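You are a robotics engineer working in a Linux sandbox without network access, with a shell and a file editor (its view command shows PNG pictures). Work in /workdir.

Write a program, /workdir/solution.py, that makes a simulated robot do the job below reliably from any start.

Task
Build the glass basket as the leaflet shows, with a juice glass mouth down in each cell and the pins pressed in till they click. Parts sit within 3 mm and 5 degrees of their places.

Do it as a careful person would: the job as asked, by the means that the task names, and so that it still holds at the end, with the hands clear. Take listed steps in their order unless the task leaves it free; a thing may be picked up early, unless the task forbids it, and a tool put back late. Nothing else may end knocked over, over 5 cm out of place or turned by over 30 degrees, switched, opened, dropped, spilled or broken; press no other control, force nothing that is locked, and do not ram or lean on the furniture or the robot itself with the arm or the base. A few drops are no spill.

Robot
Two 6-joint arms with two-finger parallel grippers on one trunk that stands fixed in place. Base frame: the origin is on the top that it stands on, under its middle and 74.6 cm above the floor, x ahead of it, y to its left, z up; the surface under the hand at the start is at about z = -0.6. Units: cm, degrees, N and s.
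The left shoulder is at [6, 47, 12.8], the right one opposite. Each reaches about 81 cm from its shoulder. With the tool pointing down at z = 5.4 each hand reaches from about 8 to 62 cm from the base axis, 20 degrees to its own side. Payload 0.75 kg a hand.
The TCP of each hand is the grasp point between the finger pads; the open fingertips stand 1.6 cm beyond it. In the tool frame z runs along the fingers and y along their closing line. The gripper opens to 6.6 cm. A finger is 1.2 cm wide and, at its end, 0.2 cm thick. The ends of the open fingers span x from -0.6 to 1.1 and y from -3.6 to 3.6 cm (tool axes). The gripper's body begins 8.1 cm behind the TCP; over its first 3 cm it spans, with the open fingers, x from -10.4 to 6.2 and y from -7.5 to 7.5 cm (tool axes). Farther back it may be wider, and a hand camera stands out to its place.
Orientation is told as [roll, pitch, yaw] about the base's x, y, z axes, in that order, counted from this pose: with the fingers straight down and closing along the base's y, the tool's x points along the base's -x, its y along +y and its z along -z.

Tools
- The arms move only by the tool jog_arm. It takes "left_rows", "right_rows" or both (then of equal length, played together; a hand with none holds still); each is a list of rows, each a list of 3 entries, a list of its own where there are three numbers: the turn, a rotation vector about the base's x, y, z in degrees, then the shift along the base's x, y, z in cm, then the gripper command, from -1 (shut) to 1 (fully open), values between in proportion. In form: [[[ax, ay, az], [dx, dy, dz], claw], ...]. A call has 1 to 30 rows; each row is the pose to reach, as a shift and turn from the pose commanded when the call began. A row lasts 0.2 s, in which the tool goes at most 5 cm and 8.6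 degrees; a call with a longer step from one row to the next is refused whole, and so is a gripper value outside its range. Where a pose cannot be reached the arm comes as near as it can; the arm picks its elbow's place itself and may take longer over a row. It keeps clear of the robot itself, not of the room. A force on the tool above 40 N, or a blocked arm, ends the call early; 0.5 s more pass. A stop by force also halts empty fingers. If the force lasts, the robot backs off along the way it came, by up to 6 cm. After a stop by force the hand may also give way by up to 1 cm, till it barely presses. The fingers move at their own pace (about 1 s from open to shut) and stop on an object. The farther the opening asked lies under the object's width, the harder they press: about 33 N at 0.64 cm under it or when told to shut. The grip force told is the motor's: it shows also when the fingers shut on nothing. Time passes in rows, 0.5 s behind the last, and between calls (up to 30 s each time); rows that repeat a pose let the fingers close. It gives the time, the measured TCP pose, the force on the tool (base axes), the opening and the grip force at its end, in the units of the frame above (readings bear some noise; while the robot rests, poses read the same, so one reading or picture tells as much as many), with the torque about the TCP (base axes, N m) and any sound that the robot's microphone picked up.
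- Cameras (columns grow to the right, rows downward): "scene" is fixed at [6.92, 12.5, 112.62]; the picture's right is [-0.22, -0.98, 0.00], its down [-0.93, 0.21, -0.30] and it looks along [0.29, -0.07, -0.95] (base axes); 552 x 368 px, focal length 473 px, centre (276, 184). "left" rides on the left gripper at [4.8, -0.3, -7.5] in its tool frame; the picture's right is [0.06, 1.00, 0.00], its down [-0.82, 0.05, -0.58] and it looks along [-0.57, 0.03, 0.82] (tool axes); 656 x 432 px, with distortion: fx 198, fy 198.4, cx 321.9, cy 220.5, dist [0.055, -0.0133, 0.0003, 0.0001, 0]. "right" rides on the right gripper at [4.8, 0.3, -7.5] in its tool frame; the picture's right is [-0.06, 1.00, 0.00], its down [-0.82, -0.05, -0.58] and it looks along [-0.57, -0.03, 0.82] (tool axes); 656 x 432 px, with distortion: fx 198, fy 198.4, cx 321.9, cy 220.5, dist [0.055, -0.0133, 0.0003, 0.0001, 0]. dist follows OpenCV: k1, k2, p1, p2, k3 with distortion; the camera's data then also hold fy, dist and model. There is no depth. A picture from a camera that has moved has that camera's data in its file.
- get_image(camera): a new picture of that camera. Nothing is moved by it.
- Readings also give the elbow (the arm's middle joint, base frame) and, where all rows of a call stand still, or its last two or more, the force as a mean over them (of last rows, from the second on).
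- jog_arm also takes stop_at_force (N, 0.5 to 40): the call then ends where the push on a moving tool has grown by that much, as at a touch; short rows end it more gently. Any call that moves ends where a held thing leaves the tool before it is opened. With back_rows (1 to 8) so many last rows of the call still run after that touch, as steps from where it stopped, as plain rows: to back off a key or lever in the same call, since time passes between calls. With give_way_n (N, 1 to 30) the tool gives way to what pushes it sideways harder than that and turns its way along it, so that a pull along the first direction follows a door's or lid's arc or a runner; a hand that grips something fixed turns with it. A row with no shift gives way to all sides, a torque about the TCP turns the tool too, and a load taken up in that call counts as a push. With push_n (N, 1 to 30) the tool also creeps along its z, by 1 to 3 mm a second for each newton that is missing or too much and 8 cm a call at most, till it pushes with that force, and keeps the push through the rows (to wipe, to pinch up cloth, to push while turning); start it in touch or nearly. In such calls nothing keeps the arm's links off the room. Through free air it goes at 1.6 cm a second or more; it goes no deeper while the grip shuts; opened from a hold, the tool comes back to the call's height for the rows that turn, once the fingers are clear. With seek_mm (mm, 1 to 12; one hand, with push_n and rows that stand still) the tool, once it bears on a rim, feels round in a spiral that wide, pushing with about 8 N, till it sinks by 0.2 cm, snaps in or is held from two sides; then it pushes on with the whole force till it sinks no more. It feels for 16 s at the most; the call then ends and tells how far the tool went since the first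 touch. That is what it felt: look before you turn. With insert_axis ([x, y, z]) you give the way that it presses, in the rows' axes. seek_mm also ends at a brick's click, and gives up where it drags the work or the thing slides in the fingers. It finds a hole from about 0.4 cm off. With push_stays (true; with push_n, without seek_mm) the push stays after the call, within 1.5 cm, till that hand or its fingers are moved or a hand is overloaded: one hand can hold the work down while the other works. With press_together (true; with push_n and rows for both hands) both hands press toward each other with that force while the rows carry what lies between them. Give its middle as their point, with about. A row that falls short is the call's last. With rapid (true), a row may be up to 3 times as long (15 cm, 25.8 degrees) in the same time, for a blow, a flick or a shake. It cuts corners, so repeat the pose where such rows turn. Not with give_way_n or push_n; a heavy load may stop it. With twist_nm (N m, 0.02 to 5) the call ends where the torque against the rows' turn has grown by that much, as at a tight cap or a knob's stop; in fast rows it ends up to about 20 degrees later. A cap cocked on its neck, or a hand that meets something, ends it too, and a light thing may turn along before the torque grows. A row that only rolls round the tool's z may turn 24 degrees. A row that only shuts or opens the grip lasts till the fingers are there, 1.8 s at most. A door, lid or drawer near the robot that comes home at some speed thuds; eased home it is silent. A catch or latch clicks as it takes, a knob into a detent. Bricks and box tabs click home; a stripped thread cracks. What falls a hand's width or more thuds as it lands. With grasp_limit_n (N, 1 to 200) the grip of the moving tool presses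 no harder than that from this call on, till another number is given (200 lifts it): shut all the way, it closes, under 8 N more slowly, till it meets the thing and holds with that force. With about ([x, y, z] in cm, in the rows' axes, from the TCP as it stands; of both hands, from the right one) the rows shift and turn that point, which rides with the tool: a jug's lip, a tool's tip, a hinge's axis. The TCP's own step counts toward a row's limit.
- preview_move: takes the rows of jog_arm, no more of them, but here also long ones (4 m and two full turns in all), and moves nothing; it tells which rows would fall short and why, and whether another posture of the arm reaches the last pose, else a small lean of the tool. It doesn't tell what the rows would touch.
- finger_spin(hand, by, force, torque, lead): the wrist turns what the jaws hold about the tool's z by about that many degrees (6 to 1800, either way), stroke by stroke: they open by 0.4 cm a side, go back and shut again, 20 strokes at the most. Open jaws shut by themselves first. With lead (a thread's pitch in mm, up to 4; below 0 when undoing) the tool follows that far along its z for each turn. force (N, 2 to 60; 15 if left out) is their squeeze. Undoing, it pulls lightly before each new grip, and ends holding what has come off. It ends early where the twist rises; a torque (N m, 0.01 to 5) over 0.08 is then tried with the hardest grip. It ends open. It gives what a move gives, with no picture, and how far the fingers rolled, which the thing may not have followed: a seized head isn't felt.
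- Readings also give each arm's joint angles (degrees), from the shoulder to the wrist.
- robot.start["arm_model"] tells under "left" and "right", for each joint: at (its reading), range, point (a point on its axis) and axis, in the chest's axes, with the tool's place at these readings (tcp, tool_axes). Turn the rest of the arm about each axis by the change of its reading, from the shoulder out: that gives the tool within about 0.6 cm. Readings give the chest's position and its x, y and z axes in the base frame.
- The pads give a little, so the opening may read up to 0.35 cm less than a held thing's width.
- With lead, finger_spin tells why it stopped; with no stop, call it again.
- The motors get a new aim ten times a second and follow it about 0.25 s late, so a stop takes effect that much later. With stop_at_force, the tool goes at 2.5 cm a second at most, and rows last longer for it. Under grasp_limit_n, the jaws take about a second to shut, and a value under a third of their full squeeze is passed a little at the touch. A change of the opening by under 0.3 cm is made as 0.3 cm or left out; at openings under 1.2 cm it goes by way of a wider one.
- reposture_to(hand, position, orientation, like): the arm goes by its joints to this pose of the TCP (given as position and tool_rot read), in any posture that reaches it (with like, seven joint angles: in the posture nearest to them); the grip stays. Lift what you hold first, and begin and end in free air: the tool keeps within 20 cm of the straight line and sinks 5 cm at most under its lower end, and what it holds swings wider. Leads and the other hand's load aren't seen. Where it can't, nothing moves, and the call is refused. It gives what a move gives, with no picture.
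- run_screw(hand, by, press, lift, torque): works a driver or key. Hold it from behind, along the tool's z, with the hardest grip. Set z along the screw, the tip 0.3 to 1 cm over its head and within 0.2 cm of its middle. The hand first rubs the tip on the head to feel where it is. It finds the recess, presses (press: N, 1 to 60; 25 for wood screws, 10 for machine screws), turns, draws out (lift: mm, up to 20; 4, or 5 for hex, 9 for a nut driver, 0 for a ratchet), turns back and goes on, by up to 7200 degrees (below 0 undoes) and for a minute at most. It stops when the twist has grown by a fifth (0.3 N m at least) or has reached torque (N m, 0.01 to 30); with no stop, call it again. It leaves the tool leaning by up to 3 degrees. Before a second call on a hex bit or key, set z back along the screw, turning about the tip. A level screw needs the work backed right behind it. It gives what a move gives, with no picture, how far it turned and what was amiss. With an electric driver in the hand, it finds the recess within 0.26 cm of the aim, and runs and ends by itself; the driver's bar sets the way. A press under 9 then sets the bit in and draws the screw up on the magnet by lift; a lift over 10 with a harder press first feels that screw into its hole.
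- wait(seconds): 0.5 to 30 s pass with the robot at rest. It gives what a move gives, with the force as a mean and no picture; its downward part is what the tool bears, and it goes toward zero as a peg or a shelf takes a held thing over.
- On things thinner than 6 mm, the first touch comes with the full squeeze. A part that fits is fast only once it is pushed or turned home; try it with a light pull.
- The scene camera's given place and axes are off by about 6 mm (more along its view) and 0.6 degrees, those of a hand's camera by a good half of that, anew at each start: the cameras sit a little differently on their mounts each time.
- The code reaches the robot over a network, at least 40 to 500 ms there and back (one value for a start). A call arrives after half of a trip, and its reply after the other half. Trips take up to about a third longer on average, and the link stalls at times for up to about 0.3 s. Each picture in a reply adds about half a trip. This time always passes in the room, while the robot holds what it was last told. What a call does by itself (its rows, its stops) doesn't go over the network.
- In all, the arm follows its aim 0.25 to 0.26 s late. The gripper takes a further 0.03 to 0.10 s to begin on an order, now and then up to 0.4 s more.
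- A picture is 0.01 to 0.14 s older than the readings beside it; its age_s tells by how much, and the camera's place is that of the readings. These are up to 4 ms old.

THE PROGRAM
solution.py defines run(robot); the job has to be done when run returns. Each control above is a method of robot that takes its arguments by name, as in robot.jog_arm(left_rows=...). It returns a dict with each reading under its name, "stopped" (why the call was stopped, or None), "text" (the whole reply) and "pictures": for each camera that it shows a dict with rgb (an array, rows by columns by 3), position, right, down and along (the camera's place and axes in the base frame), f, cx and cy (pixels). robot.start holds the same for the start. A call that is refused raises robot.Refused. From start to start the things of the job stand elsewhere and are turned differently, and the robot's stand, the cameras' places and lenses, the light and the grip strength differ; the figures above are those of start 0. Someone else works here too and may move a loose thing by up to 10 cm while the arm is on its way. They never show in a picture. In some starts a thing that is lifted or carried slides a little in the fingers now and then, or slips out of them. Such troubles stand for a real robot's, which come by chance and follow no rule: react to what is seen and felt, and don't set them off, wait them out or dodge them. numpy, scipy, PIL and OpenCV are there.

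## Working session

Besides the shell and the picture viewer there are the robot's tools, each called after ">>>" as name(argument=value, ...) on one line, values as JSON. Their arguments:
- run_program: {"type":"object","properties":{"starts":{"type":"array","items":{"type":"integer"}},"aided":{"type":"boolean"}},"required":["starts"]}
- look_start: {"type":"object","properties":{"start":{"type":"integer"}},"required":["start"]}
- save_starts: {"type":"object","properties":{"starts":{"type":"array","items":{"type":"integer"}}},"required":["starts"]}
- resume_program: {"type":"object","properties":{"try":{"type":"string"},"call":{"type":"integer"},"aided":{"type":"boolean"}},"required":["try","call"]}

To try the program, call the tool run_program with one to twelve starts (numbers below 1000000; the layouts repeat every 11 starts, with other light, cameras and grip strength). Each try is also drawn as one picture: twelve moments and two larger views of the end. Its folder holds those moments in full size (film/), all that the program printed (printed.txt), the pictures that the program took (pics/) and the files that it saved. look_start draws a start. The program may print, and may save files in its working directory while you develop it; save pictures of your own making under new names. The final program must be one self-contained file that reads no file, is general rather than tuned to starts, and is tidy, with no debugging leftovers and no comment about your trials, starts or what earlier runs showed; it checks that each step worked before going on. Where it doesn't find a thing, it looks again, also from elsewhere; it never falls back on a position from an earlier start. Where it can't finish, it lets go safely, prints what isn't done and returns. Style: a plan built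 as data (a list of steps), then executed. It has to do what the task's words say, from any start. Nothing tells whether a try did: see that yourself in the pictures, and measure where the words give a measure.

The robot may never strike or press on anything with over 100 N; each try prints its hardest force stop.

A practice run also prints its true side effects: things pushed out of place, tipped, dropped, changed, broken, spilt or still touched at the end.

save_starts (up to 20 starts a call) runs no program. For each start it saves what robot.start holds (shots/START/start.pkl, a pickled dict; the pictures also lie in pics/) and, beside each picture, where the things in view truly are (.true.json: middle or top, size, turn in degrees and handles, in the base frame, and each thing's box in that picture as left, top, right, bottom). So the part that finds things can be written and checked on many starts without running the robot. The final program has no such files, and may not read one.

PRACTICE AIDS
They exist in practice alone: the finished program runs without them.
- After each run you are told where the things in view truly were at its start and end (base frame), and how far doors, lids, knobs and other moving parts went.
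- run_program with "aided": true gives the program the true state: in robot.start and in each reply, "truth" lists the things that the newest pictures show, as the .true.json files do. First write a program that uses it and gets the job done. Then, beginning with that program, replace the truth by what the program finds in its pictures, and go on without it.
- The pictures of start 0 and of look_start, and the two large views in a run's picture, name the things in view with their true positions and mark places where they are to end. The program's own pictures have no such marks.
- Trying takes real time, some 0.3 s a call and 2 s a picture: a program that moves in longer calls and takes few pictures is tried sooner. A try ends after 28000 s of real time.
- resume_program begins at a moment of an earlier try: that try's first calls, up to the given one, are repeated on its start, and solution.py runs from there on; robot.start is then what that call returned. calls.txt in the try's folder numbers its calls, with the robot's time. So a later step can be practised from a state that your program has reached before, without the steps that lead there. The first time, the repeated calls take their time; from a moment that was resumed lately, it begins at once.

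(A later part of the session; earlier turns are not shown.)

```bash
cd /workdir && cat src/d_vision.py src/e_belief.py src/f_arm.py
```

```text
# ---------------------------------------------------------------- seeing

REPEATING = ("slot", "grid")
BLUR = 0.25
PLAIN, SURE, FAIR = 0.8, 0.56, 0.4
WIDE_REACHES, CLOSE_REACHES = (12, 8, 6, 4, 4, 3, 2, 2), (6, 4, 3, 2, 2)
TURNS = spokes(12)[:, :2].astype(np.float32)
FINGER_OUTLINE = np.array([[-4, 0.3, -6.3], [-1.3, 0, -5.5], [-0.09, 0, 1.6], [0.86, 0, 1.6], [0.86, 0.22, 1.6],
                           [2.1, 2.15, -3.75], [2.3, 4.0, -4], [2.3, 6.5, -4], [-3, 9, -5.5]])
Fit = namedtuple("Fit", "score count pose step information")


def sample(image, pixels):
    grid = pixels.astype(np.float32).reshape(len(pixels), -1, 2)
    return cv2.remap(image, grid, None, cv2.INTER_LINEAR).reshape(pixels.shape[:-1])


def hidden(points, eye, blocks):
    start = blocks[:, :3, :3] @ eye + blocks[:, :3, 3]
    rays = ((points - eye) @ blocks[:, :3, :3].reshape(-1, 3).T).reshape(len(points), len(blocks), 3) + 1e-9
    middle, half = -start / rays, 1 / np.abs(rays)
    enter, leave = (middle - half).max(2), (middle + half).min(2)
    return ((enter < leave) & (enter < 1) & (enter > 0)).any(1)


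def tint(r, g, b):
    return np.maximum(1.5 * (g + b) - 3 * r - 4 * np.maximum(np.abs(g - b) - 0.1, 0), -0.1) / np.sqrt(g + 0.1)


def glassiness(r, g, b):
    """Glass tints what lies behind it, and draws that toward its own brightness."""
    tinted = tint(r, g, b)
    level = float(np.median(np.append(g[(tinted > 0.35) & (g > 0.43)], 0.9)))
    return 0.85 * tinted - 0.55 * np.sqrt((r - 0.79 * level) ** 2 + (g - level) ** 2 + (b - level) ** 2)


class View:
    """A hand camera's picture; it holds for as long as the hands rest."""

    def __init__(self, picture, hand):
        self.camera = hand.camera
        self.focal = np.array([picture["f"], picture["fy"]])
        self.centre = np.array([picture["cx"], picture["cy"]]) - 0.5
        self.dist = picture["dist"][:4]
        rgb = cv2.GaussianBlur(picture["rgb"].astype(np.float32), (0, 0), 0.6)
        fingers = np.zeros(rgb.shape[:2], np.uint8)
        for side in (1, -1):
            outline = (FINGER_OUTLINE + hand.gap / 2 * EY) * (1, side, 1)
            cv2.fillPoly(fingers, [self.pixels(apply(hand.pose, outline)).round().astype(np.int32)], 1)
        self.clear = 1 - cv2.dilate(fingers, np.ones((7, 7))).astype(np.float32)
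        plain = rgb[::4, ::4][(fingers[::4, ::4] == 0) & (rgb[::4, ::4].max(2) < 245)] + 1
        self.rgb = rgb / np.median(plain / plain.mean(1, keepdims=True), axis=0)
        self.maps, self.falls = {}, {}

    def map(self, colour):
        """How much each pixel has of a colour."""
        if colour not in self.maps:
            r, g, b = np.moveaxis(self.rgb, -1, 0) / 130
            self.maps[colour] = {
                "grey": lambda: np.sqrt(1.1 * (r + g + b)),
                "dark": lambda: -np.log(np.maximum(r, g) + 0.06) / 2,
                "white": lambda: np.minimum(r, b),
                "paper": lambda: cv2.morphologyEx(np.minimum(r, b), cv2.MORPH_CLOSE, np.ones((9, 9))) / 2,
                "blue": lambda: b - (r + g) / 2,
                "yellow": lambda: np.minimum(r, 1.3 * g) - b,
                "green": lambda: g - (r + b) / 2,
                "red": lambda: r - (g + b) / 2,
                "orange": lambda: r - b,
                "tint": lambda: tint(r, g, b),
                "glass": lambda: glassiness(r, g, b),
            }[colour]()
        return self.maps[colour]

    def pixels(self, points):
        camera = self.camera.pose
        points = (points - camera[:3, 3]) @ camera[:3, :3]
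        x, y = np.moveaxis(points[..., :2] / np.maximum(points[..., 2:], 0.4 * norm(points)[..., None]), -1, 0)
        k1, k2, p1, p2 = self.dist
        r2 = x * x + y * y
        scale = 1 + r2 * (k1 + k2 * r2) + 2 * (p1 * y + p2 * x)
        return np.stack([x * scale + p2 * r2, y * scale + p1 * r2], -1) * self.focal + self.centre

    def edges(self, shape, frame, fine=True, most=1200):
        """The shape's edge points in view: index, pixel, outward direction, on silhouette, lit from above."""
        camera = inv(frame) @ self.camera.pose
        back = unit(camera[:3, 3] - shape.points)
        facing = (shape.face_a * back).sum(1)
        shows_a, shows_b = facing > 0, (shape.face_b * back).sum(1) > 0
        shown = np.where(shape.kinds == "slot", facing > 0.68, (shows_a != shows_b) | (shows_a & (shape.kinds != "mantle")))
        shown &= (back @ camera[:3, 2] < -0.41) & (fine | ~np.isin(shape.kinds, REPEATING))
        index = np.flatnonzero(shown)
        if len(index):
            index = index[sample(self.clear, self.pixels(apply(frame, shape.points[index]))) > 0.99]
        if len(index) > most:
            index = index[np.linspace(0, len(index) - 1, most).astype(int)]
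        index = index[~hidden(shape.points[index], camera[:3, 3], shape.blocks)]
        points, silhouette = apply(frame, shape.points[index]), shows_a[index] != shows_b[index]
        a, b = shape.face_a[index] @ frame[:3, :3].T, shape.face_b[index] @ frame[:3, :3].T
        swap = b[:, 2:] > a[:, 2:]
        a, b = np.where(swap, b, a), np.where(swap, a, b)
        pixels = self.pixels(points)
        across = unit(self.pixels(points + 0.01 * unit(np.cross(a, b))) - pixels)[:, ::-1] * (1, -1)
        outward = self.pixels(points + 0.01 * np.where(silhouette[:, None], a + b, b - a)) - pixels
        across *= np.sign((outward * across).sum(1))[:, None]
        lit = (a[:, 2] > 0.6) & np.where(swap[:, 0], shows_b[index], shows_a[index])
        telling = silhouette | lit | (shape.colours[index] == "grey")
        return [values[telling] for values in (index, pixels, across, silhouette, lit)]

    def contrast(self, fall, colours, silhouette, lit):
        """How much edge points look as they should, given how a map falls across each."""
        grey = fall(self.map("grey"))
        strength = np.maximum(grey, -np.where(lit, 0.3 * silhouette, 1)[:, None] * grey)
        for colour in set(colours) - {"grey"}:
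            mixed = np.maximum(fall(self.map(colour)), 0) * silhouette[:, None]
            mixed += strength * (lit * (1 - 0.5 * silhouette))[:, None]
            strength[colours == colour] = mixed[colours == colour]
        return strength

    def measure(self, shape, frame, reach):
        """Where the shape's edges truly run, sought up to reach pixels to both sides."""
        index, pixels, across, silhouette, lit = self.edges(shape, frame, fine=reach <= 3)
        if not len(index):
            return index, pixels, across, np.zeros(0)
        steps = np.arange(-reach - 1.5, reach + 1.6, 0.5)
        lines, aside = pixels[:, None] + steps[:, None] * across[:, None], across[:, None, ::-1] * (0.8, -0.8)

        def fall(image):
            profile = sample(image, lines + aside) + sample(image, lines - aside)
            return (profile[:, :-4] - profile[:, 4:]) / 2

        strength = self.contrast(fall, shape.colours[index], silhouette, lit) * (sample(self.clear, lines[:, 2:-2]) > 0.5)
        before, here, after, steps = strength[:, :-2], strength[:, 1:-1], strength[:, 2:], steps[3:-3]
        merit = ((here >= before) & (here > after)) * np.minimum(here, 0.25) * np.exp(-1.4 * (steps / reach) ** 2)
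        best = np.arange(len(index)), merit.argmax(1)
        weight = np.clip((here[best] - 0.03) / 0.15, 0, 1) * (merit[best] > 0)
        offset = steps[best[1]] + 0.25 * (after - before)[best] / np.maximum(2 * here - before - after, 1e-6)[best]
        return index, pixels + (offset * (weight > 0))[:, None] * across, across, weight

    def slopes(self, colour):
        """For each of twelve directions, whether a colour's map falls that way at or near each pixel."""
        if colour not in self.falls:
            image = cv2.GaussianBlur(self.map(colour), (0, 0), 0.8)
            rise = np.stack([cv2.Sobel(image, -1, 1, 0), cv2.Sobel(image, -1, 0, 1)], -1)
            met = (cv2.dilate(np.clip(-rise @ turn / 0.6 - 0.15, 0, 1) * self.clear, np.ones((5, 5))) for turn in TURNS)
            self.falls[colour] = np.stack([np.pad(np.where(self.clear, cv2.GaussianBlur(layer, (0, 0), 1.5), 0.2), 1,
                                                  constant_values=0.2) for layer in met])
        return self.falls[colour]

    def rate(self, shape, frame, steps):
        """Roughly how well the outline meets edges, after each of many steps off a pose."""
        index, _, across, silhouette, lit = self.edges(shape, frame, fine=False, most=200)
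        useful = np.where(shape.colours[index] == "grey", lit, silhouette)
        index, turn = index[useful], (across[useful] @ TURNS.T).argmax(1)
        axes = Rotation.from_rotvec(steps[:, 3:], degrees=True).as_matrix() @ frame[:3, :3]
        pixels = self.pixels(shape.points[index] @ axes.transpose(0, 2, 1) + frame[:3, 3] + steps[:, None, :3]) + 1.5
        column, row = np.moveaxis(np.clip(pixels, 0, np.add(self.clear.shape[::-1], 1)).astype(int), -1, 0)
        total = np.zeros(len(steps))
        for colour in set(shape.colours[index]):
            own = shape.colours[index] == colour
            total += self.slopes(colour)[turn[own], row[:, own], column[:, own]].sum(1)
        return total / (len(index) + 15)

    def search(self, shape, guesses, span, most):
        """Poses on the guesses' level, up to span to their sides, where the outline meets edges."""
        near, far = np.arange(-2.75, 3, 0.5), 6.0 * np.arange(-round(span / 6), round(span / 6) + 1)
        steps, found = np.pad(list(product(near, near)), ((0, 0), (0, 4))), []
        for guess, x, y in product(guesses, far, far):
            frame = pose((x, y, 0)) @ guess
            rates = self.rate(shape, frame, steps)
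            found.append((rates.max(), moved(frame, steps[rates.argmax()])))
        chosen = []
        for _, frame in sorted(found, key=lambda entry: -entry[0]):
            if len(chosen) < most and all(norm(gap_to(frame, other) / (1.5, 1.5, 1.5, 9, 9, 9)) > 1 for other in chosen):
                chosen.append(frame)
        return chosen

    def fit(self, shape, prior, covariance, step, reaches):
        """Draw a shape onto its edges, from a step off the prior pose and held to that by its covariance.

        A seventh unknown takes up the part of a pixel by which blur swells every outline.
        """
        stiffness, step = block_diag(np.linalg.inv(covariance), BLUR ** -2), np.r_[step, 0]
        for reach in reaches:
            index, targets, across, weight = self.measure(shape, moved(prior, step[:6]), reach)
            if len(index) < 6:
                return Fit(0.0, len(index), prior, np.zeros(6), np.zeros((6, 6)))
            for _ in range(3):
                frame = moved(prior, step[:6])
                points = apply(frame, shape.points[index])
                misses = ((targets - self.pixels(points + 0.01 * np.eye(4, 3)[:, None])) * across).sum(2) - step[6]
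                miss, pull = misses[3], (misses[3] - misses[:3]).T * 100
                slope = np.c_[pull, np.radians(np.cross(points - frame[:3, 3], pull)), np.ones(len(miss))]
                trust = weight / (1 + (4 * miss / reach) ** 2) * min(1, 150 / len(miss)) * (4 / reach) ** 2
                known = slope.T @ (slope * trust[:, None]) + stiffness
                step = step + np.linalg.solve(known, slope.T @ (trust * miss) - stiffness @ step)
        _, kind, counts = np.unique(shape.kinds[index], return_inverse=True, return_counts=True)
        met = np.bincount(kind, np.minimum(1, 2 * weight) * np.exp(-miss ** 2)) / counts
        score = math.exp(np.average(np.log(met + 0.02), weights=np.minimum(counts, 40)) - (step[6] / 1.5) ** 4)
        information = known - stiffness - np.outer(known[6], known[6]) / known[6, 6]
        return Fit(score, len(index), moved(prior, step[:6]), step[:6], information[:6, :6])

    def locate(self, shape, prior, covariance):
        """The best fit of a shape near a pose, also where that is much farther off than it should be."""
        best = self.fit(shape, prior, covariance, np.zeros(6), CLOSE_REACHES)
        if best.score > PLAIN:
            return best
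        steps = np.random.default_rng(0).multivariate_normal(np.zeros(6), covariance, 2400) * np.linspace(1, 4, 2400)[:, None]
        starts = [(step, CLOSE_REACHES) for step in steps[np.argsort(-self.rate(shape, prior, steps))[:4]]]
        fits = [self.fit(shape, prior, covariance, *start) for start in starts + [(step, WIDE_REACHES) for step in steps[:3]]]
        return max([best] + fits, key=lambda fit: fit.score * min(1, fit.count / 20)
                   - 0.015 * math.sqrt(fit.step @ np.linalg.solve(covariance, fit.step)))


# ---------------------------------------------------------------- what is known, and how well

class Belief:
    """One Kalman filter over the errors of the arms, the cameras and the things' poses."""

    def __init__(self):
        self.mean, self.covariance, self.pose = np.zeros(0), np.zeros((0, 0)), np.eye(4)

    def claim(self, count):
        self.mean, self.covariance = np.pad(self.mean, (0, count)), np.pad(self.covariance, (0, count))
        return slice(len(self.mean) - count, len(self.mean))

    def loosen(self, part, spread, keep=1.0):
        spread = np.diag(spread) if np.ndim(spread) == 1 else spread
        self.mean[part] *= keep
        self.covariance[part] *= keep
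        self.covariance[:, part] *= keep
        self.covariance[part, part] += spread @ spread.T

    def sensitivity(self, _point):
        return np.zeros((6, len(self.mean)))

    def doubt(self, sensitivity):
        return sensitivity @ self.covariance @ sensitivity.T + 1e-6 * np.eye(6)

    def learn(self, sensitivity, fit):
        before = self.doubt(sensitivity)
        gain = self.covariance @ sensitivity.T @ np.linalg.inv(before)
        self.mean += gain @ fit.step
        self.covariance -= gain @ (before - np.linalg.inv(np.linalg.inv(before) + fit.information)) @ gain.T
        self.covariance = (self.covariance + self.covariance.T) / 2


def twists(frame, point):
    """How a point shifts and turns with small shifts and turns in a frame's own axes."""
    axes = frame[:3, :3]
    return np.block([[axes, np.radians(np.cross(axes.T, point - frame[:3, 3])).T], [np.zeros((3, 3)), axes]])


class Body:
    """Something whose pose on its base is known only roughly."""

    def __init__(self, belief, base, local, spread):
        self.belief, self.part = belief, belief.claim(6)
        self.settle(base, local, spread)

    def settle(self, base, local, spread):
        self.base, self.rest = base, local
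        self.belief.loosen(self.part, spread, keep=0)

    def put(self, base, frame, spread):
        self.settle(base, inv(base.pose) @ frame, spread)

    def loosen(self, spread, about=None):
        """It may have shifted and turned by so much, in its own axes or another frame's."""
        about = np.eye(4) if about is None else inv(self.pose) @ about
        self.belief.loosen(self.part, twists(about, np.zeros(3)) * spread)

    @property
    def local(self):
        return self.rest @ moved(np.eye(4), self.belief.mean[self.part])

    @property
    def pose(self):
        return self.base.pose @ self.local

    def sensitivity(self, point):
        result = self.base.sensitivity(point)
        result[:, self.part] = twists(pose(self.pose[:3, 3], self.base.pose @ self.rest), point)
        return result


# ---------------------------------------------------------------- arms

UPPER_ARM, FOREARM, HAND, ELBOW_BEND = 30.59, 30.0, 20.0, 11.3
LONGEST_REACH, EASY_REACH = 60.2, 58.5
JOINT_PLAY = np.array([0.14, 0.8, 0.42, 0.16, 0.2, 0.15])
JOINT_SAG = np.array([0, 0.5, 0, 0, 0.8, 0])
PLAY_AT_REACH = np.array([0, 0.22, 0, 0, 0, 0])
SAG_AT_REACH = np.array([0, 0.37, 0.25, 0, 0, 0])
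JOINT_DOUBT = (1.0, 0.8, 0.8, 1.0, 2.5, 3.5, 0.4, 0.4, 0.4, 0.4)
TOOL_DOUBT = (0.08, 0.08, 0.1, 0.4, 0.4, 0)
WOBBLE = np.array([0.08, 0.08, 0.08, 0.2, 0.2, 0.2])
MOUNT_DOUBT = (0.25, 0.25, 0.7, 0.35, 0.35, 0.35)
FULL_GAP = 6.6
TOUCH = 8.5  # the least upward force that is not just the joints' friction
FINGERTIPS = pose((0.38, 0, 1.6))
JOINT_LOW = {"left": (-170, -18, 29, -155, 15, -170),  # this elbow has a wall behind it
             "right": (-170, -36, 29, -155, 15, -170)}
JOINT_HIGH = np.array([170, 69, 160, 155, 123, 170])
JOINT_EASE = np.array([10, 10, 22, 40, 15, 50])


class Arm:
    """An arm's kinematics, with the errors by which its readings are off."""

    def __init__(self, belief, shoulder, lowest):
        self.belief, self.shoulder, self.lowest, self.part = belief, shoulder, lowest, belief.claim(len(JOINT_DOUBT))
        belief.loosen(self.part, JOINT_DOUBT)

    def links(self, joints):
        """The frames behind the six joints."""
        waist = pose(self.shoulder, rot(joints[0] * EZ))
        upper = waist @ pose(axes=rot((joints[1] + ELBOW_BEND) * EY))
        elbow = upper @ pose(UPPER_ARM * EZ, rot((joints[2] - ELBOW_BEND) * EY))
        fore = elbow @ pose(FOREARM * EZ, rot(joints[3] * EZ))
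        wrist = fore @ pose(axes=rot(joints[4] * EY))
        return waist, upper, elbow, fore, wrist, wrist @ pose(HAND * EZ, rot(joints[5] * EZ))

    def forward(self, joints):
        return self.links(joints)[-1]

    def inverse(self, tool, longest=UPPER_ARM + FOREARM - 0.005):
        wrist = apply(tool, -HAND * EZ) - self.shoulder
        span = np.clip(norm(wrist), 5, longest)
        rise = math.degrees(math.atan2(norm(wrist[:2]), wrist[2]))
        upper, fore = (rise + sign * math.degrees(math.acos((a * a + span * span - b * b) / (2 * a * span)))
                       for sign, a, b in ((-1, UPPER_ARM, FOREARM), (1, FOREARM, UPPER_ARM)))
        rest = (rot(bearing(wrist) * EZ) @ rot(fore * EY)).T @ tool[:3, :3]
        return np.array([bearing(wrist), upper - ELBOW_BEND, fore - upper + ELBOW_BEND,
                         bearing(rest[:, 2]), lean(rest), bearing(rest[2] * (-1, 1, 0))])

    def strain(self, tool):
        """Nothing for an easy posture, up to 1 for each joint near its limit, and much beyond it."""
        joints = self.inverse(tool)
        spare = np.minimum(joints - self.lowest, JOINT_HIGH - joints) / JOINT_EASE
        return (np.maximum(1 - spare, 0) ** 2 + 100 * np.maximum(-spare, 0)).sum()

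    def errors(self, reading, point):
        """How a point on the tool moves with each joint's offset, and with its sag under gravity."""
        links = np.array(self.links(self.inverse(reading)))
        axes, origins = links[range(6), :3, (2, 1, 1, 2, 1, 2)], links[:, :3, 3]
        offsets = np.c_[np.radians(np.cross(axes, point - origins)), axes].T
        loads = np.cross(axes, reading[:3, 3] - origins)[1:5, 2] / (50, 30, HAND, HAND)
        return np.c_[offsets, offsets[:, 1:5] * loads]

    def command(self, joints, sense):
        """The pose to ask for, ahead of these angles by the joints' sag and the play that friction gives them."""
        stretch = (norm((self.links(joints)[4][:3, 3] - self.shoulder)[:2]) - 45) / 15
        return self.forward(joints + sense * (JOINT_PLAY + max(stretch, -0.5) * PLAY_AT_REACH) - stretch * SAG_AT_REACH)

    def corrected(self, reading):
        return moved(reading, self.errors(reading, reading[:3, 3]) @ self.belief.mean[self.part])

    def take(self, reading):
        self.reading, self.joints, self.slopes = reading, self.inverse(reading), self.errors(reading, reading[:3, 3])

    @property
    def pose(self):
        return moved(self.reading, self.slopes @ self.belief.mean[self.part])

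    def sensitivity(self, point):
        result = self.belief.sensitivity(point)
        result[:, self.part] = self.errors(self.reading, point)
        return result


class Trouble(Exception):
    """A step did not go as it should."""


class Hand(Body):
    """A gripper and its camera. Its poses are true ones, not the arm's readings."""

    def __init__(self, robot, belief, views, side):
        start, picture = robot.start, robot.start["pictures"][side]
        self.robot, self.views, self.side = robot, views, side
        self.arm = Arm(belief, np.add(start["chest position"], start["arm_model"][side]["point"][1]), JOINT_LOW[side])
        self.arm.take(self.reading_in(start))
        self.wobble = Body(belief, self.arm, np.eye(4), WOBBLE)
        super().__init__(belief, self.wobble, np.eye(4), TOOL_DOUBT)
        mount = pose(picture["position"], np.array([picture[key] for key in ("right", "down", "along")]).T)
        self.camera = Body(belief, self, inv(self.arm.reading) @ mount, MOUNT_DOUBT)
        self.gap, self.opening = start[side + "_finger_gap"], FULL_GAP
        self.aimed, self.sense, self.bias = self.arm.joints, np.zeros(6), -JOINT_SAG
        self.load, self.way_out, self.force, self.misses, self.clicked = None, None, np.zeros(3), [], False
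        unsagged = tool_axes(5 * np.round(np.divide(start[side + "_tool_rot"], 5)))
        self.command = pose(apply(self.arm.reading, -HAND * EZ), unsagged) @ pose(HAND * EZ)

    def reading_in(self, reply):
        return pose(reply[self.side + "_position"], tool_axes(reply[self.side + "_tool_rot"]))

    def take(self, reply):
        reading = self.reading_in(reply)
        keep = math.exp(-norm(gap_to(reading, self.arm.reading) / (20, 20, 20, 50, 50, 50)))
        self.belief.loosen(self.wobble.part, WOBBLE * math.sqrt(1 - keep ** 2), keep)
        self.arm.take(reading)
        self.gap, self.force = reply[self.side + "_finger_gap"], reply[self.side + "_ft_force"]
        self.clicked |= any(sound in str(reply.get("heard")) for sound in ("click", "snap"))
        self.views.clear()

    def look(self):
        if self.side not in self.views:
            self.views[self.side] = View(self.robot.get_image(camera=self.side)["pictures"][self.side], self)
        return self.views[self.side]

    def joints_for(self, goal):
        reading = goal
        for _ in range(3):
            reading = goal @ inv(self.wobble.local @ self.local) @ inv(self.arm.corrected(reading)) @ reading
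        return self.arm.inverse(reading, LONGEST_REACH)

    def solid(self, tool, gap):
        """The gripper at a pose, with the forearm behind it."""
        forearm = self.arm.links(self.arm.inverse(tool))[3]
        return Shape().add(gripper_shape(round(gap, 1)), tool, edges=False).add(FOREARM_SHAPE, forearm, edges=False)

    def send(self, commands):
        """Play the commanded poses as rows."""
        for first in range(0, len(commands), 30):
            batch, claw = commands[first:first + 30], float(2 * self.opening / FULL_GAP - 1)
            ways = np.round([gap_to(command, self.command) for command in batch], 4).tolist()
            try:
                reply = self.robot.jog_arm(**{self.side + "_rows": [[way[3:], way[:3], claw] for way in ways]})
            except self.robot.Refused as refusal:
                raise Trouble(str(refusal)) from refusal
            self.take(reply)
            hitch = reply["stopped"] or next((key for key in reply if "out of reach" in key or "leant on" in key), None)
            self.command = self.arm.reading if hitch else batch[-1]
            if hitch:
                raise Trouble(hitch)
        return reply

    def play(self, path, free=True):
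        """Run through joint angles. In free air, most of what the arm ends off is made up for from then on."""
        commands, last = [self.command], self.arm.joints if free else self.aimed
        for joints in path:
            step, last = joints - last, joints
            self.sense = self.sense + np.minimum(np.abs(step) / 0.15, 1) ** 2 * (np.sign(step) - self.sense)
            start, way = commands[-1], gap_to(self.arm.command(joints + self.bias, self.sense), commands[-1])
            count = math.ceil(max(norm(way[:3]) / 4.9, norm(way[3:]) / 8.4, 1e-3))
            commands += [moved(start, way * (k + 1) / count) for k in range(count)]
        reply = self.send(commands[1:])
        if free and self.force[2] > TOUCH:
            raise Trouble(f"the {self.side} hand has met something")
        self.aimed, self.bias = last, np.clip(self.bias + 0.7 * free * (last - self.arm.joints), -4, 4)
        return reply

    def swing(self, corners, pace):
        """Go from one set of joint angles to the next, easing in and out."""
        path = []
        for start, end in pairwise([self.arm.joints] + corners):
            way = gap_to(self.arm.forward(end), self.arm.forward(start))
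            count = 1 + math.ceil(max(norm(way[:3]) / 2.8, norm(way[3:]) / 5.2) / pace)
            path += [start + (end - start) * (1 - math.cos(math.pi * (k + 1) / count)) / 2 for k in range(count)]
        self.play(path + path[-1:])

    def slide(self, goal, pace=0.8, free=True):
        """Go in a straight line, by pace cm a row."""
        start, way = self.pose, gap_to(goal, self.pose)
        count = math.ceil(max(norm(way[:3]) / pace, norm(way[3:]) / 4, 1))
        path = [self.joints_for(moved(start, way * (k + 1) / count)) for k in range(count)]
        return self.play(path + path[-1:], free)

    def trim(self, goal, within=0.12, point=FINGERTIPS):
        """Bring a point of the tool over its goal; its height matters less."""
        for _ in range(4):
            if norm(gap_to(goal @ point, self.pose @ point) / (1, 1, 2.5, 10, 10, 10)) < within:
                break
            self.slide(goal)

    def touch_down(self, goal, up):
        """Sink, at last in small steps, till the fingertips bear on something or are a little past the goal."""
        self.trim(raised(goal, 1, up))
        for height in np.linspace(0.6, -0.6, 5):
            self.slide(raised(goal, height, up), 0.3, free=False)
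            if self.force[2] > TOUCH:
                break

    def rise(self, height):
        """Go straight up; where the load holds the soft arm back, pull on till it has come free."""
        goal = raised(self.pose, height)
        for extra in (0, 1.5, 2.5, 3.5):
            self.slide(raised(goal, extra), free=False)
            if self.pose[2, 3] > goal[2, 3] + (0.6 if extra else -0.5):
                break
        self.way_out = None

    def grip(self, opening):
        self.opening = np.clip(opening, 0, FULL_GAP)
        self.send([self.command] * 3)
```

```bash
cd /workdir && cat src/g_scene.py src/h_moves.py
```

```text
# ---------------------------------------------------------------- the things on the table

Kind = namedtuple("Kind", "name shape height turns grips makeshifts", defaults=((0,), (), ()))
Grip = namedtuple("Grip", "tool width spare cost skew makeshift", defaults=(0, False))
ROUND, EITHER_WAY = tuple(range(0, 360, 15)), (0, 180)
SEATED = (0.05, 0.05, 0.02, 0.5, 0.5, 0.5)
NUDGED = (0.25, 0.25, 0.01, 0.02, 0.02, 0.8)
ANYWHERE = (5, 5, 0.03, 0.05, 0.05, 15)
STANDING = (0.5, 0.5, 0.25, 0.3, 0.3, 0.01)
UPRIGHT = (0.25, 0.3, 0.12, 0.3, 0.3, 0.01)
SLIPPED = (0.25, 0.03, 0.25, 1.2, 3, 0.7)
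CLAMPED = (0.25, 0.03, 0.25, 0.1, 3, 0.4)
OFFERED = (0.6, 0.6, 0.6, 2, 2, 2)


def pinch(point, heading, tilt, beyond=0.0):
    """The tool's pose with a point between the fingers and their tips so far beyond it."""
    return pose(point, aim(heading, tilt)) @ inv(FINGERTIPS) @ pose(beyond * EZ)


def overturned(height):
    return pose(-height * EZ, rot(180 * EX))


def divider_grips(offsets):
    return [Grip(pinch((0, -offset, -2.6 + 0.07 * (offset + abs(skew))), 90, tilt), DIVIDER_THICKNESS, 1.2,
                 (offset / 7) ** 2 + ((tilt - 20) / 35) ** 2 + (skew / 6) ** 2, skew)
            for offset, tilt, skew in product(offsets, (10, 20, 30, 38, 46, 54), range(-12, 13, 3))]


def makeshifts(sites, width, beyond, steepest=45):
    """Grips from either side of a part that lies, across the y of each site. They only serve to hand it over."""
    return [Grip(site @ pinch(0 * EZ, heading, side * (90 + slant), beyond - 0.005 * abs(slant)), width, 2,
                 2 + (1.8 * slant / steepest) ** 2, makeshift=True)
            for site, heading, side, slant in product(sites, (0, 180), (1, -1), range(-45, steepest + 1, 15))]


GLASS_GRIPS = [Grip(pinch(-1.6 * EZ, 0, tilt, 0.9), 2 * GLASS_BASE + 0.2, 2, ((tilt - 15) / 35) ** 2)
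               for tilt in (0, 10, 20, 28, 35, 42)]
FRAME_GRIPS = [Grip(pinch((0, INNER[1] + WALL / 2, -2.6), heading, tilt), WALL, 1.6, ((tilt - 10) / 35) ** 2)
               for heading, tilt in product((0, 180), (-15, 0, 10, 20, 35))]
PIN_GRIPS = [Grip(pinch(-PIN_HEAD / 2 * EZ, 0, tilt, 0.8), 2 * HEAD_RADIUS, 1.5, ((tilt - 25) / 35) ** 2)
             for tilt in (15, 25, 35, 45, 53, 60, 67)]
PRESS_GRIPS = [Grip(pinch(0 * EZ, 0, tilt, -0.008 * tilt), 0, 0, (tilt / 15) ** 2) for tilt in (0, 8, 16, 24)]
TAG_GRIPS = [Grip(pinch(-1.1 * EZ, 0, tilt, 0.8), 2 * TAG_HALF, 1.6, ((tilt - 15) / 35) ** 2)
             for tilt in (5, 15, 25, 35)]
BY_MOUTH = [Grip(overturned(GLASS_HEIGHT) @ pinch(-1.2 * EZ, 0, tilt, 1.2), 2 * GLASS_MOUTH, 2, (tilt / 20) ** 2, makeshift=True)
            for tilt in (-10, 0, 10, 20)]
BY_WAIST = makeshifts([pose(-6 * EZ)], GLASS_BASE + GLASS_MOUTH + 0.15, 0.9)
BY_EDGES = makeshifts([pose((0, y, -DIVIDER_HEIGHT / 2), rot(90 * EX)) for y in (-6, -1.8, 1.8, 6)], DIVIDER_HEIGHT, 0.2)
BY_SHAFT = makeshifts([pose(-depth * EZ) for depth in (3.8, 5.4)], 2 * SHAFT_RADIUS, 0.55, 90)
BY_FOOT = makeshifts([pose(-4 * EZ)], 2 * TAG_HALF, 0.3)

BASKET = Kind("basket", basket_shape(), BASKET_HEIGHT)
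RACK = Kind("rack", rack_shape(), 0)
LEAFLET = Kind("leaflet", leaflet_shape(), 0)
FRAME = Kind("frame", frame_shape(), FRAME_HEIGHT + TAB_LENGTH, EITHER_WAY, FRAME_GRIPS)
LONG_DIVIDER = Kind("long divider", divider_shape("blue", INNER[1] - 0.1, GROOVE[1]), DIVIDER_HEIGHT,
                    EITHER_WAY, divider_grips((0, 1.2, 5.6)), BY_EDGES)
SHORT_DIVIDER = Kind("short divider", Shape().add(divider_shape("yellow", INNER[0] - 0.1, GROOVE[0]), overturned(DIVIDER_HEIGHT)),
                     DIVIDER_HEIGHT, EITHER_WAY, divider_grips((-0.6, 1.2, 4.7, 7.0)), BY_EDGES)
GLASS = Kind("glass", glass_shape(), GLASS_HEIGHT, ROUND, GLASS_GRIPS, BY_MOUTH + BY_WAIST)
PIN = Kind("pin", pin_shape(), PIN_HEIGHT, ROUND, PIN_GRIPS, BY_SHAFT)
TAG = Kind("tag", slab_shape("orange", TAG_HALF, TAG_HEIGHT, TAG_THICKNESS, 0.3), TAG_HEIGHT, (0,), TAG_GRIPS, BY_FOOT)
PLATES = (LONG_DIVIDER.name, SHORT_DIVIDER.name)
HELD_EDGE_ON = (*PLATES, FRAME.name)
LANDMARKS = (BASKET.name, RACK.name, FRAME.name)

WHEREABOUTS = ((FRAME, 33, 35), (LEAFLET, 52, 36), (BASKET, 32, 2), (RACK, 50, 2))  # where the search for each begins
IN_RACK = ([(kind, pose((k * RACK_PITCH, 0, RACK_FLOOR + DIVIDER_HEIGHT)))
            for k, kind in enumerate((LONG_DIVIDER, LONG_DIVIDER, SHORT_DIVIDER, SHORT_DIVIDER))]
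           + [(PIN, pose(PIN_BLOCK + (a * PIN_PITCH / 2, b * PIN_PITCH / 2, PIN_PROUD)))
              for a, b in product((-1, 1), repeat=2)]
           + [(TAG, pose(TAG_STAND + TAG_HEIGHT * EZ))])


def clearance(points, blocks):
    """The least distance from the points to the blocks, if that is under 3 cm; below zero inside one."""
    frames = np.linalg.inv(blocks)
    low, high = (frames[:, :3, 3] + sign * (np.abs(frames[:, :3, :3]).sum(2) + 3) for sign in (-1, 1))
    near = ((high > points.min(0)) & (low < points.max(0))).all(1)
    points = points[((points > low[near].min(0, initial=math.inf)) & (points < high[near].max(0, initial=-math.inf))).all(1)]
    blocks, halves = blocks[near], 1 / norm(blocks[near, :3, :3])
    inside = (points @ blocks[:, :3, :3].reshape(-1, 3).T).reshape(len(points), len(blocks), 3) + blocks[:, :3, 3]
    beyond = (np.abs(inside) - 1) * halves
    return np.maximum(np.maximum(beyond[..., 0], beyond[..., 1]), beyond[..., 2]).min(initial=3)


class Thing(Body):
    def __init__(self, belief, kind, base, local, spread):
        super().__init__(belief, base, local, spread)
        self.kind, self.built_by, self.home, self.lost, self.makeshift = kind, None, None, None, False

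    @property
    def root(self):
        return self.base.root if isinstance(self.base, Thing) else self

    @property
    def foot(self):
        return self.pose @ pose(-self.kind.height * EZ)


class Scene:
    """The hands and all the things found so far."""

    def __init__(self, robot):
        self.belief, self.things, self.done, views = Belief(), [], set(), {}
        self.left, self.right = self.hands = [Hand(robot, self.belief, views, side) for side in ("left", "right")]
        self.table = Body(self.belief, self.belief, pose(-0.6 * EZ), (0, 0, 1, 0.1, 0.1, 0))
        for kind, x, y in WHEREABOUTS:
            self.add(kind, self.table, flat(x, y, kind.height), ANYWHERE)
        for kind, local in IN_RACK:
            self.add(kind, self.the(RACK), local, SEATED)

    def other(self, hand):
        return self.left if hand is self.right else self.right

    def all(self, kind):
        return [thing for thing in self.things if thing.kind is kind]

    def loose(self, kind):
        return [thing for thing in self.all(kind) if not thing.built_by]

    def the(self, kind):
        return self.all(kind)[0]

    def add(self, kind, base, local, spread):
        self.things.append(Thing(self.belief, kind, base, local, spread))
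        return self.things[-1]

    def surroundings(self, hand, *left_out):
        """All that a hand can hit, or that can hide something from it."""
        shape = Shape().add(BENCH_SHAPE, self.table.pose, edges=False)
        if hand:
            other = self.other(hand)
            shape.add(other.solid(other.pose, other.gap), edges=False)
        for thing in self.things:
            if thing not in left_out:
                shape.add(thing.kind.shape, thing.pose, edges=False)
        return shape

    def model(self, hand, thing, frame=None):
        """A thing's shape with what stands in it, amid its surroundings."""
        riders = [part for part in self.things if part.root is thing and part is not thing]
        shape = Shape().add(thing.kind.shape)
        for part in riders:
            telling = part.lost is None and (thing.kind is RACK or part.kind is FRAME)
            shape.add(part.kind.shape, inv(thing.pose) @ part.pose, edges=telling)
        return shape.add(self.surroundings(hand, thing, *riders), inv(thing.pose if frame is None else frame), edges=False)

    def sensitivity(self, hand, thing):
        point = thing.pose[:3, 3]
        result = thing.sensitivity(point) - hand.camera.sensitivity(point)
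        if thing.kind.name not in LANDMARKS or thing.base is not self.table:
            result[:, :thing.part.start] = result[:, thing.part.stop:] = 0
        return result

    def sight(self, hand, thing, least=FAIR):
        """Refine a thing's pose from a hand's picture. Tells whether it is there."""
        view, sensitivity = hand.look(), self.sensitivity(hand, thing)
        best = view.locate(self.model(hand, thing), thing.pose, self.belief.doubt(sensitivity))
        if best.score < least or best.count < (80 if thing.kind.name in LANDMARKS else 20):
            return False
        self.belief.learn(sensitivity, best)
        return True

    def seek(self, hand, thing, least):
        """Search a hand's picture for a big thing on the table. Only a sure match counts as its having moved."""
        view, before, shape = hand.look(), thing.pose, self.model(hand, thing)
        doubt = self.belief.doubt(self.sensitivity(hand, thing)) + np.diag(ANYWHERE) ** 2
        guesses = view.search(shape, [moved(before, np.r_[0, 0, 0, yaw * EZ]) for yaw in range(-32, 33, 4)], 12, 10)
        fits = [(view.fit(self.model(hand, thing, guess), guess, doubt, np.zeros(6), WIDE_REACHES), guess) for guess in guesses]
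        score, best, guess = max(((fit.score * (fit.count > min(150, len(shape.points) / 4)), fit, guess) for fit, guess in fits),
                                 key=lambda entry: entry[0])
        if view.fit(shape, before, doubt, np.zeros(6), CLOSE_REACHES).score > score - 0.08 and self.sight(hand, thing, least):
            return True
        if score < SURE:
            return False
        thing.put(thing.base, guess, ANYWHERE)
        self.belief.learn(self.sensitivity(hand, thing), best)
        return True

    def calibrate(self, hand):
        """Find how the camera sits on its mount, from the fingertips in its picture."""
        view, tool, shape = hand.look(), hand.pose, fingertips_shape(hand.gap)
        view.clear[:] = 1
        sensitivity = hand.sensitivity(tool[:3, 3]) - hand.camera.sensitivity(tool[:3, 3])
        best = max((view.fit(shape, tool, self.belief.doubt(sensitivity), np.r_[depth * hand.camera.pose[:3, 2], 0, 0, 0],
                             (16,) + WIDE_REACHES) for depth in (-1.4, -0.7, 0, 0.7, 1.4)), key=lambda fit: fit.score)
        hand.views.clear()
        if best.score > 0.65:
            self.belief.learn(sensitivity, best)
        return best.score > 0.65


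# ---------------------------------------------------------------- getting about

Way = namedtuple("Way", "cost hand part grip tool", defaults=(None,) * 4)
IMPOSSIBLE = 20
LOOKOUTS = {"left": ((12, 17, 22), -97), "right": ((-17, -16, 24), 72)}


def room(hand, tool, gap, around, loaded=False):
    solid = hand.solid(tool, gap)
    if loaded and hand.load:
        solid.add(hand.load.kind.shape, tool @ hand.load.local, edges=False)
    return min(clearance(solid.knots, around.blocks), clearance(around.knots, solid.blocks))


def travel(scene, hand, goal):
    """Take a hand and its load to a pose, rising as far as it takes to pass over things; slowly where it is tight."""
    arm, around = hand.arm, scene.surroundings(hand, hand.load)
    ends = [arm.inverse(hand.pose), arm.inverse(goal)]

    def rooms(start, end):
        """How much room there is, every 2 cm along a leg."""
        way = gap_to(arm.forward(end), arm.forward(start))
        path = np.linspace(start, end, 2 + int(norm(way[:3]) / 2 + norm(way[3:]) / 12))[1:]
        return np.array([room(hand, arm.forward(joints), hand.gap, around, True) for joints in path])

    def risk(start, end):
        return 0 if start is end else np.sum(1 + arm.strain(arm.forward(end)) + 20 * np.maximum(2 - rooms(start, end), 0) ** 3)

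    lifts = [[arm.inverse(raised(tool, height), EASY_REACH) if height else end for height in (0, 4, 8, 13)]
             for tool, end in zip((hand.pose, goal), ends)]
    risks = [[risk(end, lift) for lift in own] for own, end in zip(lifts, ends)]
    first, last = min(product(range(4), repeat=2), key=lambda pair: risks[0][pair[0]] + risks[1][pair[1]]
                      + risk(lifts[0][pair[0]], lifts[1][pair[1]]))
    corners = [own[k] for own, k in zip(lifts, (first, last)) if k] + ends[1:]
    tightest = min(rooms(*leg).min() for leg in pairwise(ends[:1] + corners))
    hand.swing([hand.joints_for(arm.forward(joints)) for joints in corners], 1 if tightest > 0.8 else 0.3)


def look_at(scene, hand, point, distance, tilt, turned=0):
    """Take a hand to where it sees a point free of its fingers, about as asked."""
    heading = 0.75 * bearing(point - hand.arm.shoulder) + turned
    around = scene.surroundings(hand, hand.load)
    sight_line = pose(apply(hand.camera.local, 0 * EZ) + distance * unit((-0.1, 0, 1)))

    def option(turn, lift):
        tool = pose(point, aim(heading + turn, tilt + lift)) @ inv(sight_line)
        crowding = max(0, 3 - room(hand, tool, hand.gap, around, True))
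        return (turn / 60) ** 2 + (lift / 20) ** 2 + hand.arm.strain(tool) + 5 * crowding, tool

    options = [option(*pair) for pair in product(range(-60, 61, 15), range(-24, 33, 8))]
    take_up(scene, hand, min(options, key=lambda entry: entry[0])[1])


def take_up(scene, hand, goal):
    """Go to about a pose, to look from there."""
    if norm(gap_to(goal, hand.pose) / (2.5, 2.5, 2.5, 8, 8, 8)) > 1:
        travel(scene, hand, goal)
    if hand.load is None and hand.opening < FULL_GAP:
        hand.grip(FULL_GAP)


def stand_by(scene, hand):
    """Park a hand on its own side, where it sees the basket across a corner."""
    offset, heading = LOOKOUTS[hand.side]
    place = np.clip(scene.the(BASKET).pose[:3, 3] + offset, (13, -25, 0), (47, 32, 40))
    take_up(scene, hand, pose(place, aim(heading, 37)))


def best_turn(hand, kind, frame, grip, gap, rise, around):
    """The cost and the tool's pose for the easiest of a part's like-looking turns."""
    options = []
    for yaw in kind.turns:
        tool = frame @ flat(0, 0, 0, yaw) @ grip
        options.append((sum(hand.arm.strain(raised(tool, height)) for height in (0, rise)) / 2, tool))
    best = (math.inf, None)
    for cost, tool in sorted(options, key=lambda entry: entry[0]):
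        if cost < min(best[0], 12):
            cost += (hand.arm.inverse(tool)[5] / 200) ** 2 + 15 * max(0, 0.6 - room(hand, tool, gap, around)) ** 2
            best = min(best, (cost, tool), key=lambda entry: entry[0])
    return best


def skewed(grip):
    """The tool's pose for picking: it may lean across a plate, which comes in line as it lifts."""
    return moved(grip.tool, np.r_[0, 0, 0, grip.skew * EY], apply(grip.tool, 0.9 * EZ))


def placings(scene, hand, part, grips, frame, rise):
    """The grips, each with what it costs to bring the part down to a pose by it."""
    around = scene.surroundings(None, part)
    unwatched = 4 * (part.kind is LONG_DIVIDER and hand is scene.right)  # the left lookout sees it edge on
    return [grip._replace(cost=grip.cost + unwatched + best_turn(hand, part.kind, frame, grip.tool, grip.width + 0.7, rise, around)[0])
            for grip in grips]


def picking(hand, part, grips, frame, around):
    """The easiest way for a hand to take a part at a pose, rather not one that has just failed."""
    best = Way(IMPOSSIBLE)
    for grip in sorted(grips, key=lambda grip: grip.cost):
        if grip.cost < best.cost:
            cost, tool = best_turn(hand, part.kind, frame, skewed(grip), min(FULL_GAP, grip.width + grip.spare), 3.4, around)
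            cost += grip.cost + 4 * bool(part.built_by)
            if cost < best.cost:
                cost += sum(2 * (norm(gap_to(tool, miss) / (2, 2, 2, 25, 25, 25)) < 1) for miss in hand.misses)
                best = min(best, Way(cost, hand, part, grip, inv(frame) @ tool), key=lambda way: way.cost)
    return best


def choose(scene, parts, grips, frame, rise):
    """The easiest way to bring one of the parts to a pose: which part, by which hand and grip.

    A part that has fallen comes first. One that is built in already comes last; it serves where no hand
    reaches both the rack and the pose.
    """
    ways = []
    for hand in scene.hands:
        direct = placings(scene, hand, parts[0], grips, frame, rise)
        ways += [picking(hand, part, direct + list(part.kind.makeshifts) * (lean(part.pose) > 30), part.pose,
                         scene.surroundings(None, part)) for part in parts]
    ways = [way for way in ways if way.hand]
    if not ways:
        raise Trouble(f"no hand can bring a {parts[0].kind.name} to its place")
    return min(ways, key=lambda way: way.cost - 8 * (lean(way.part.pose) > 8))
```

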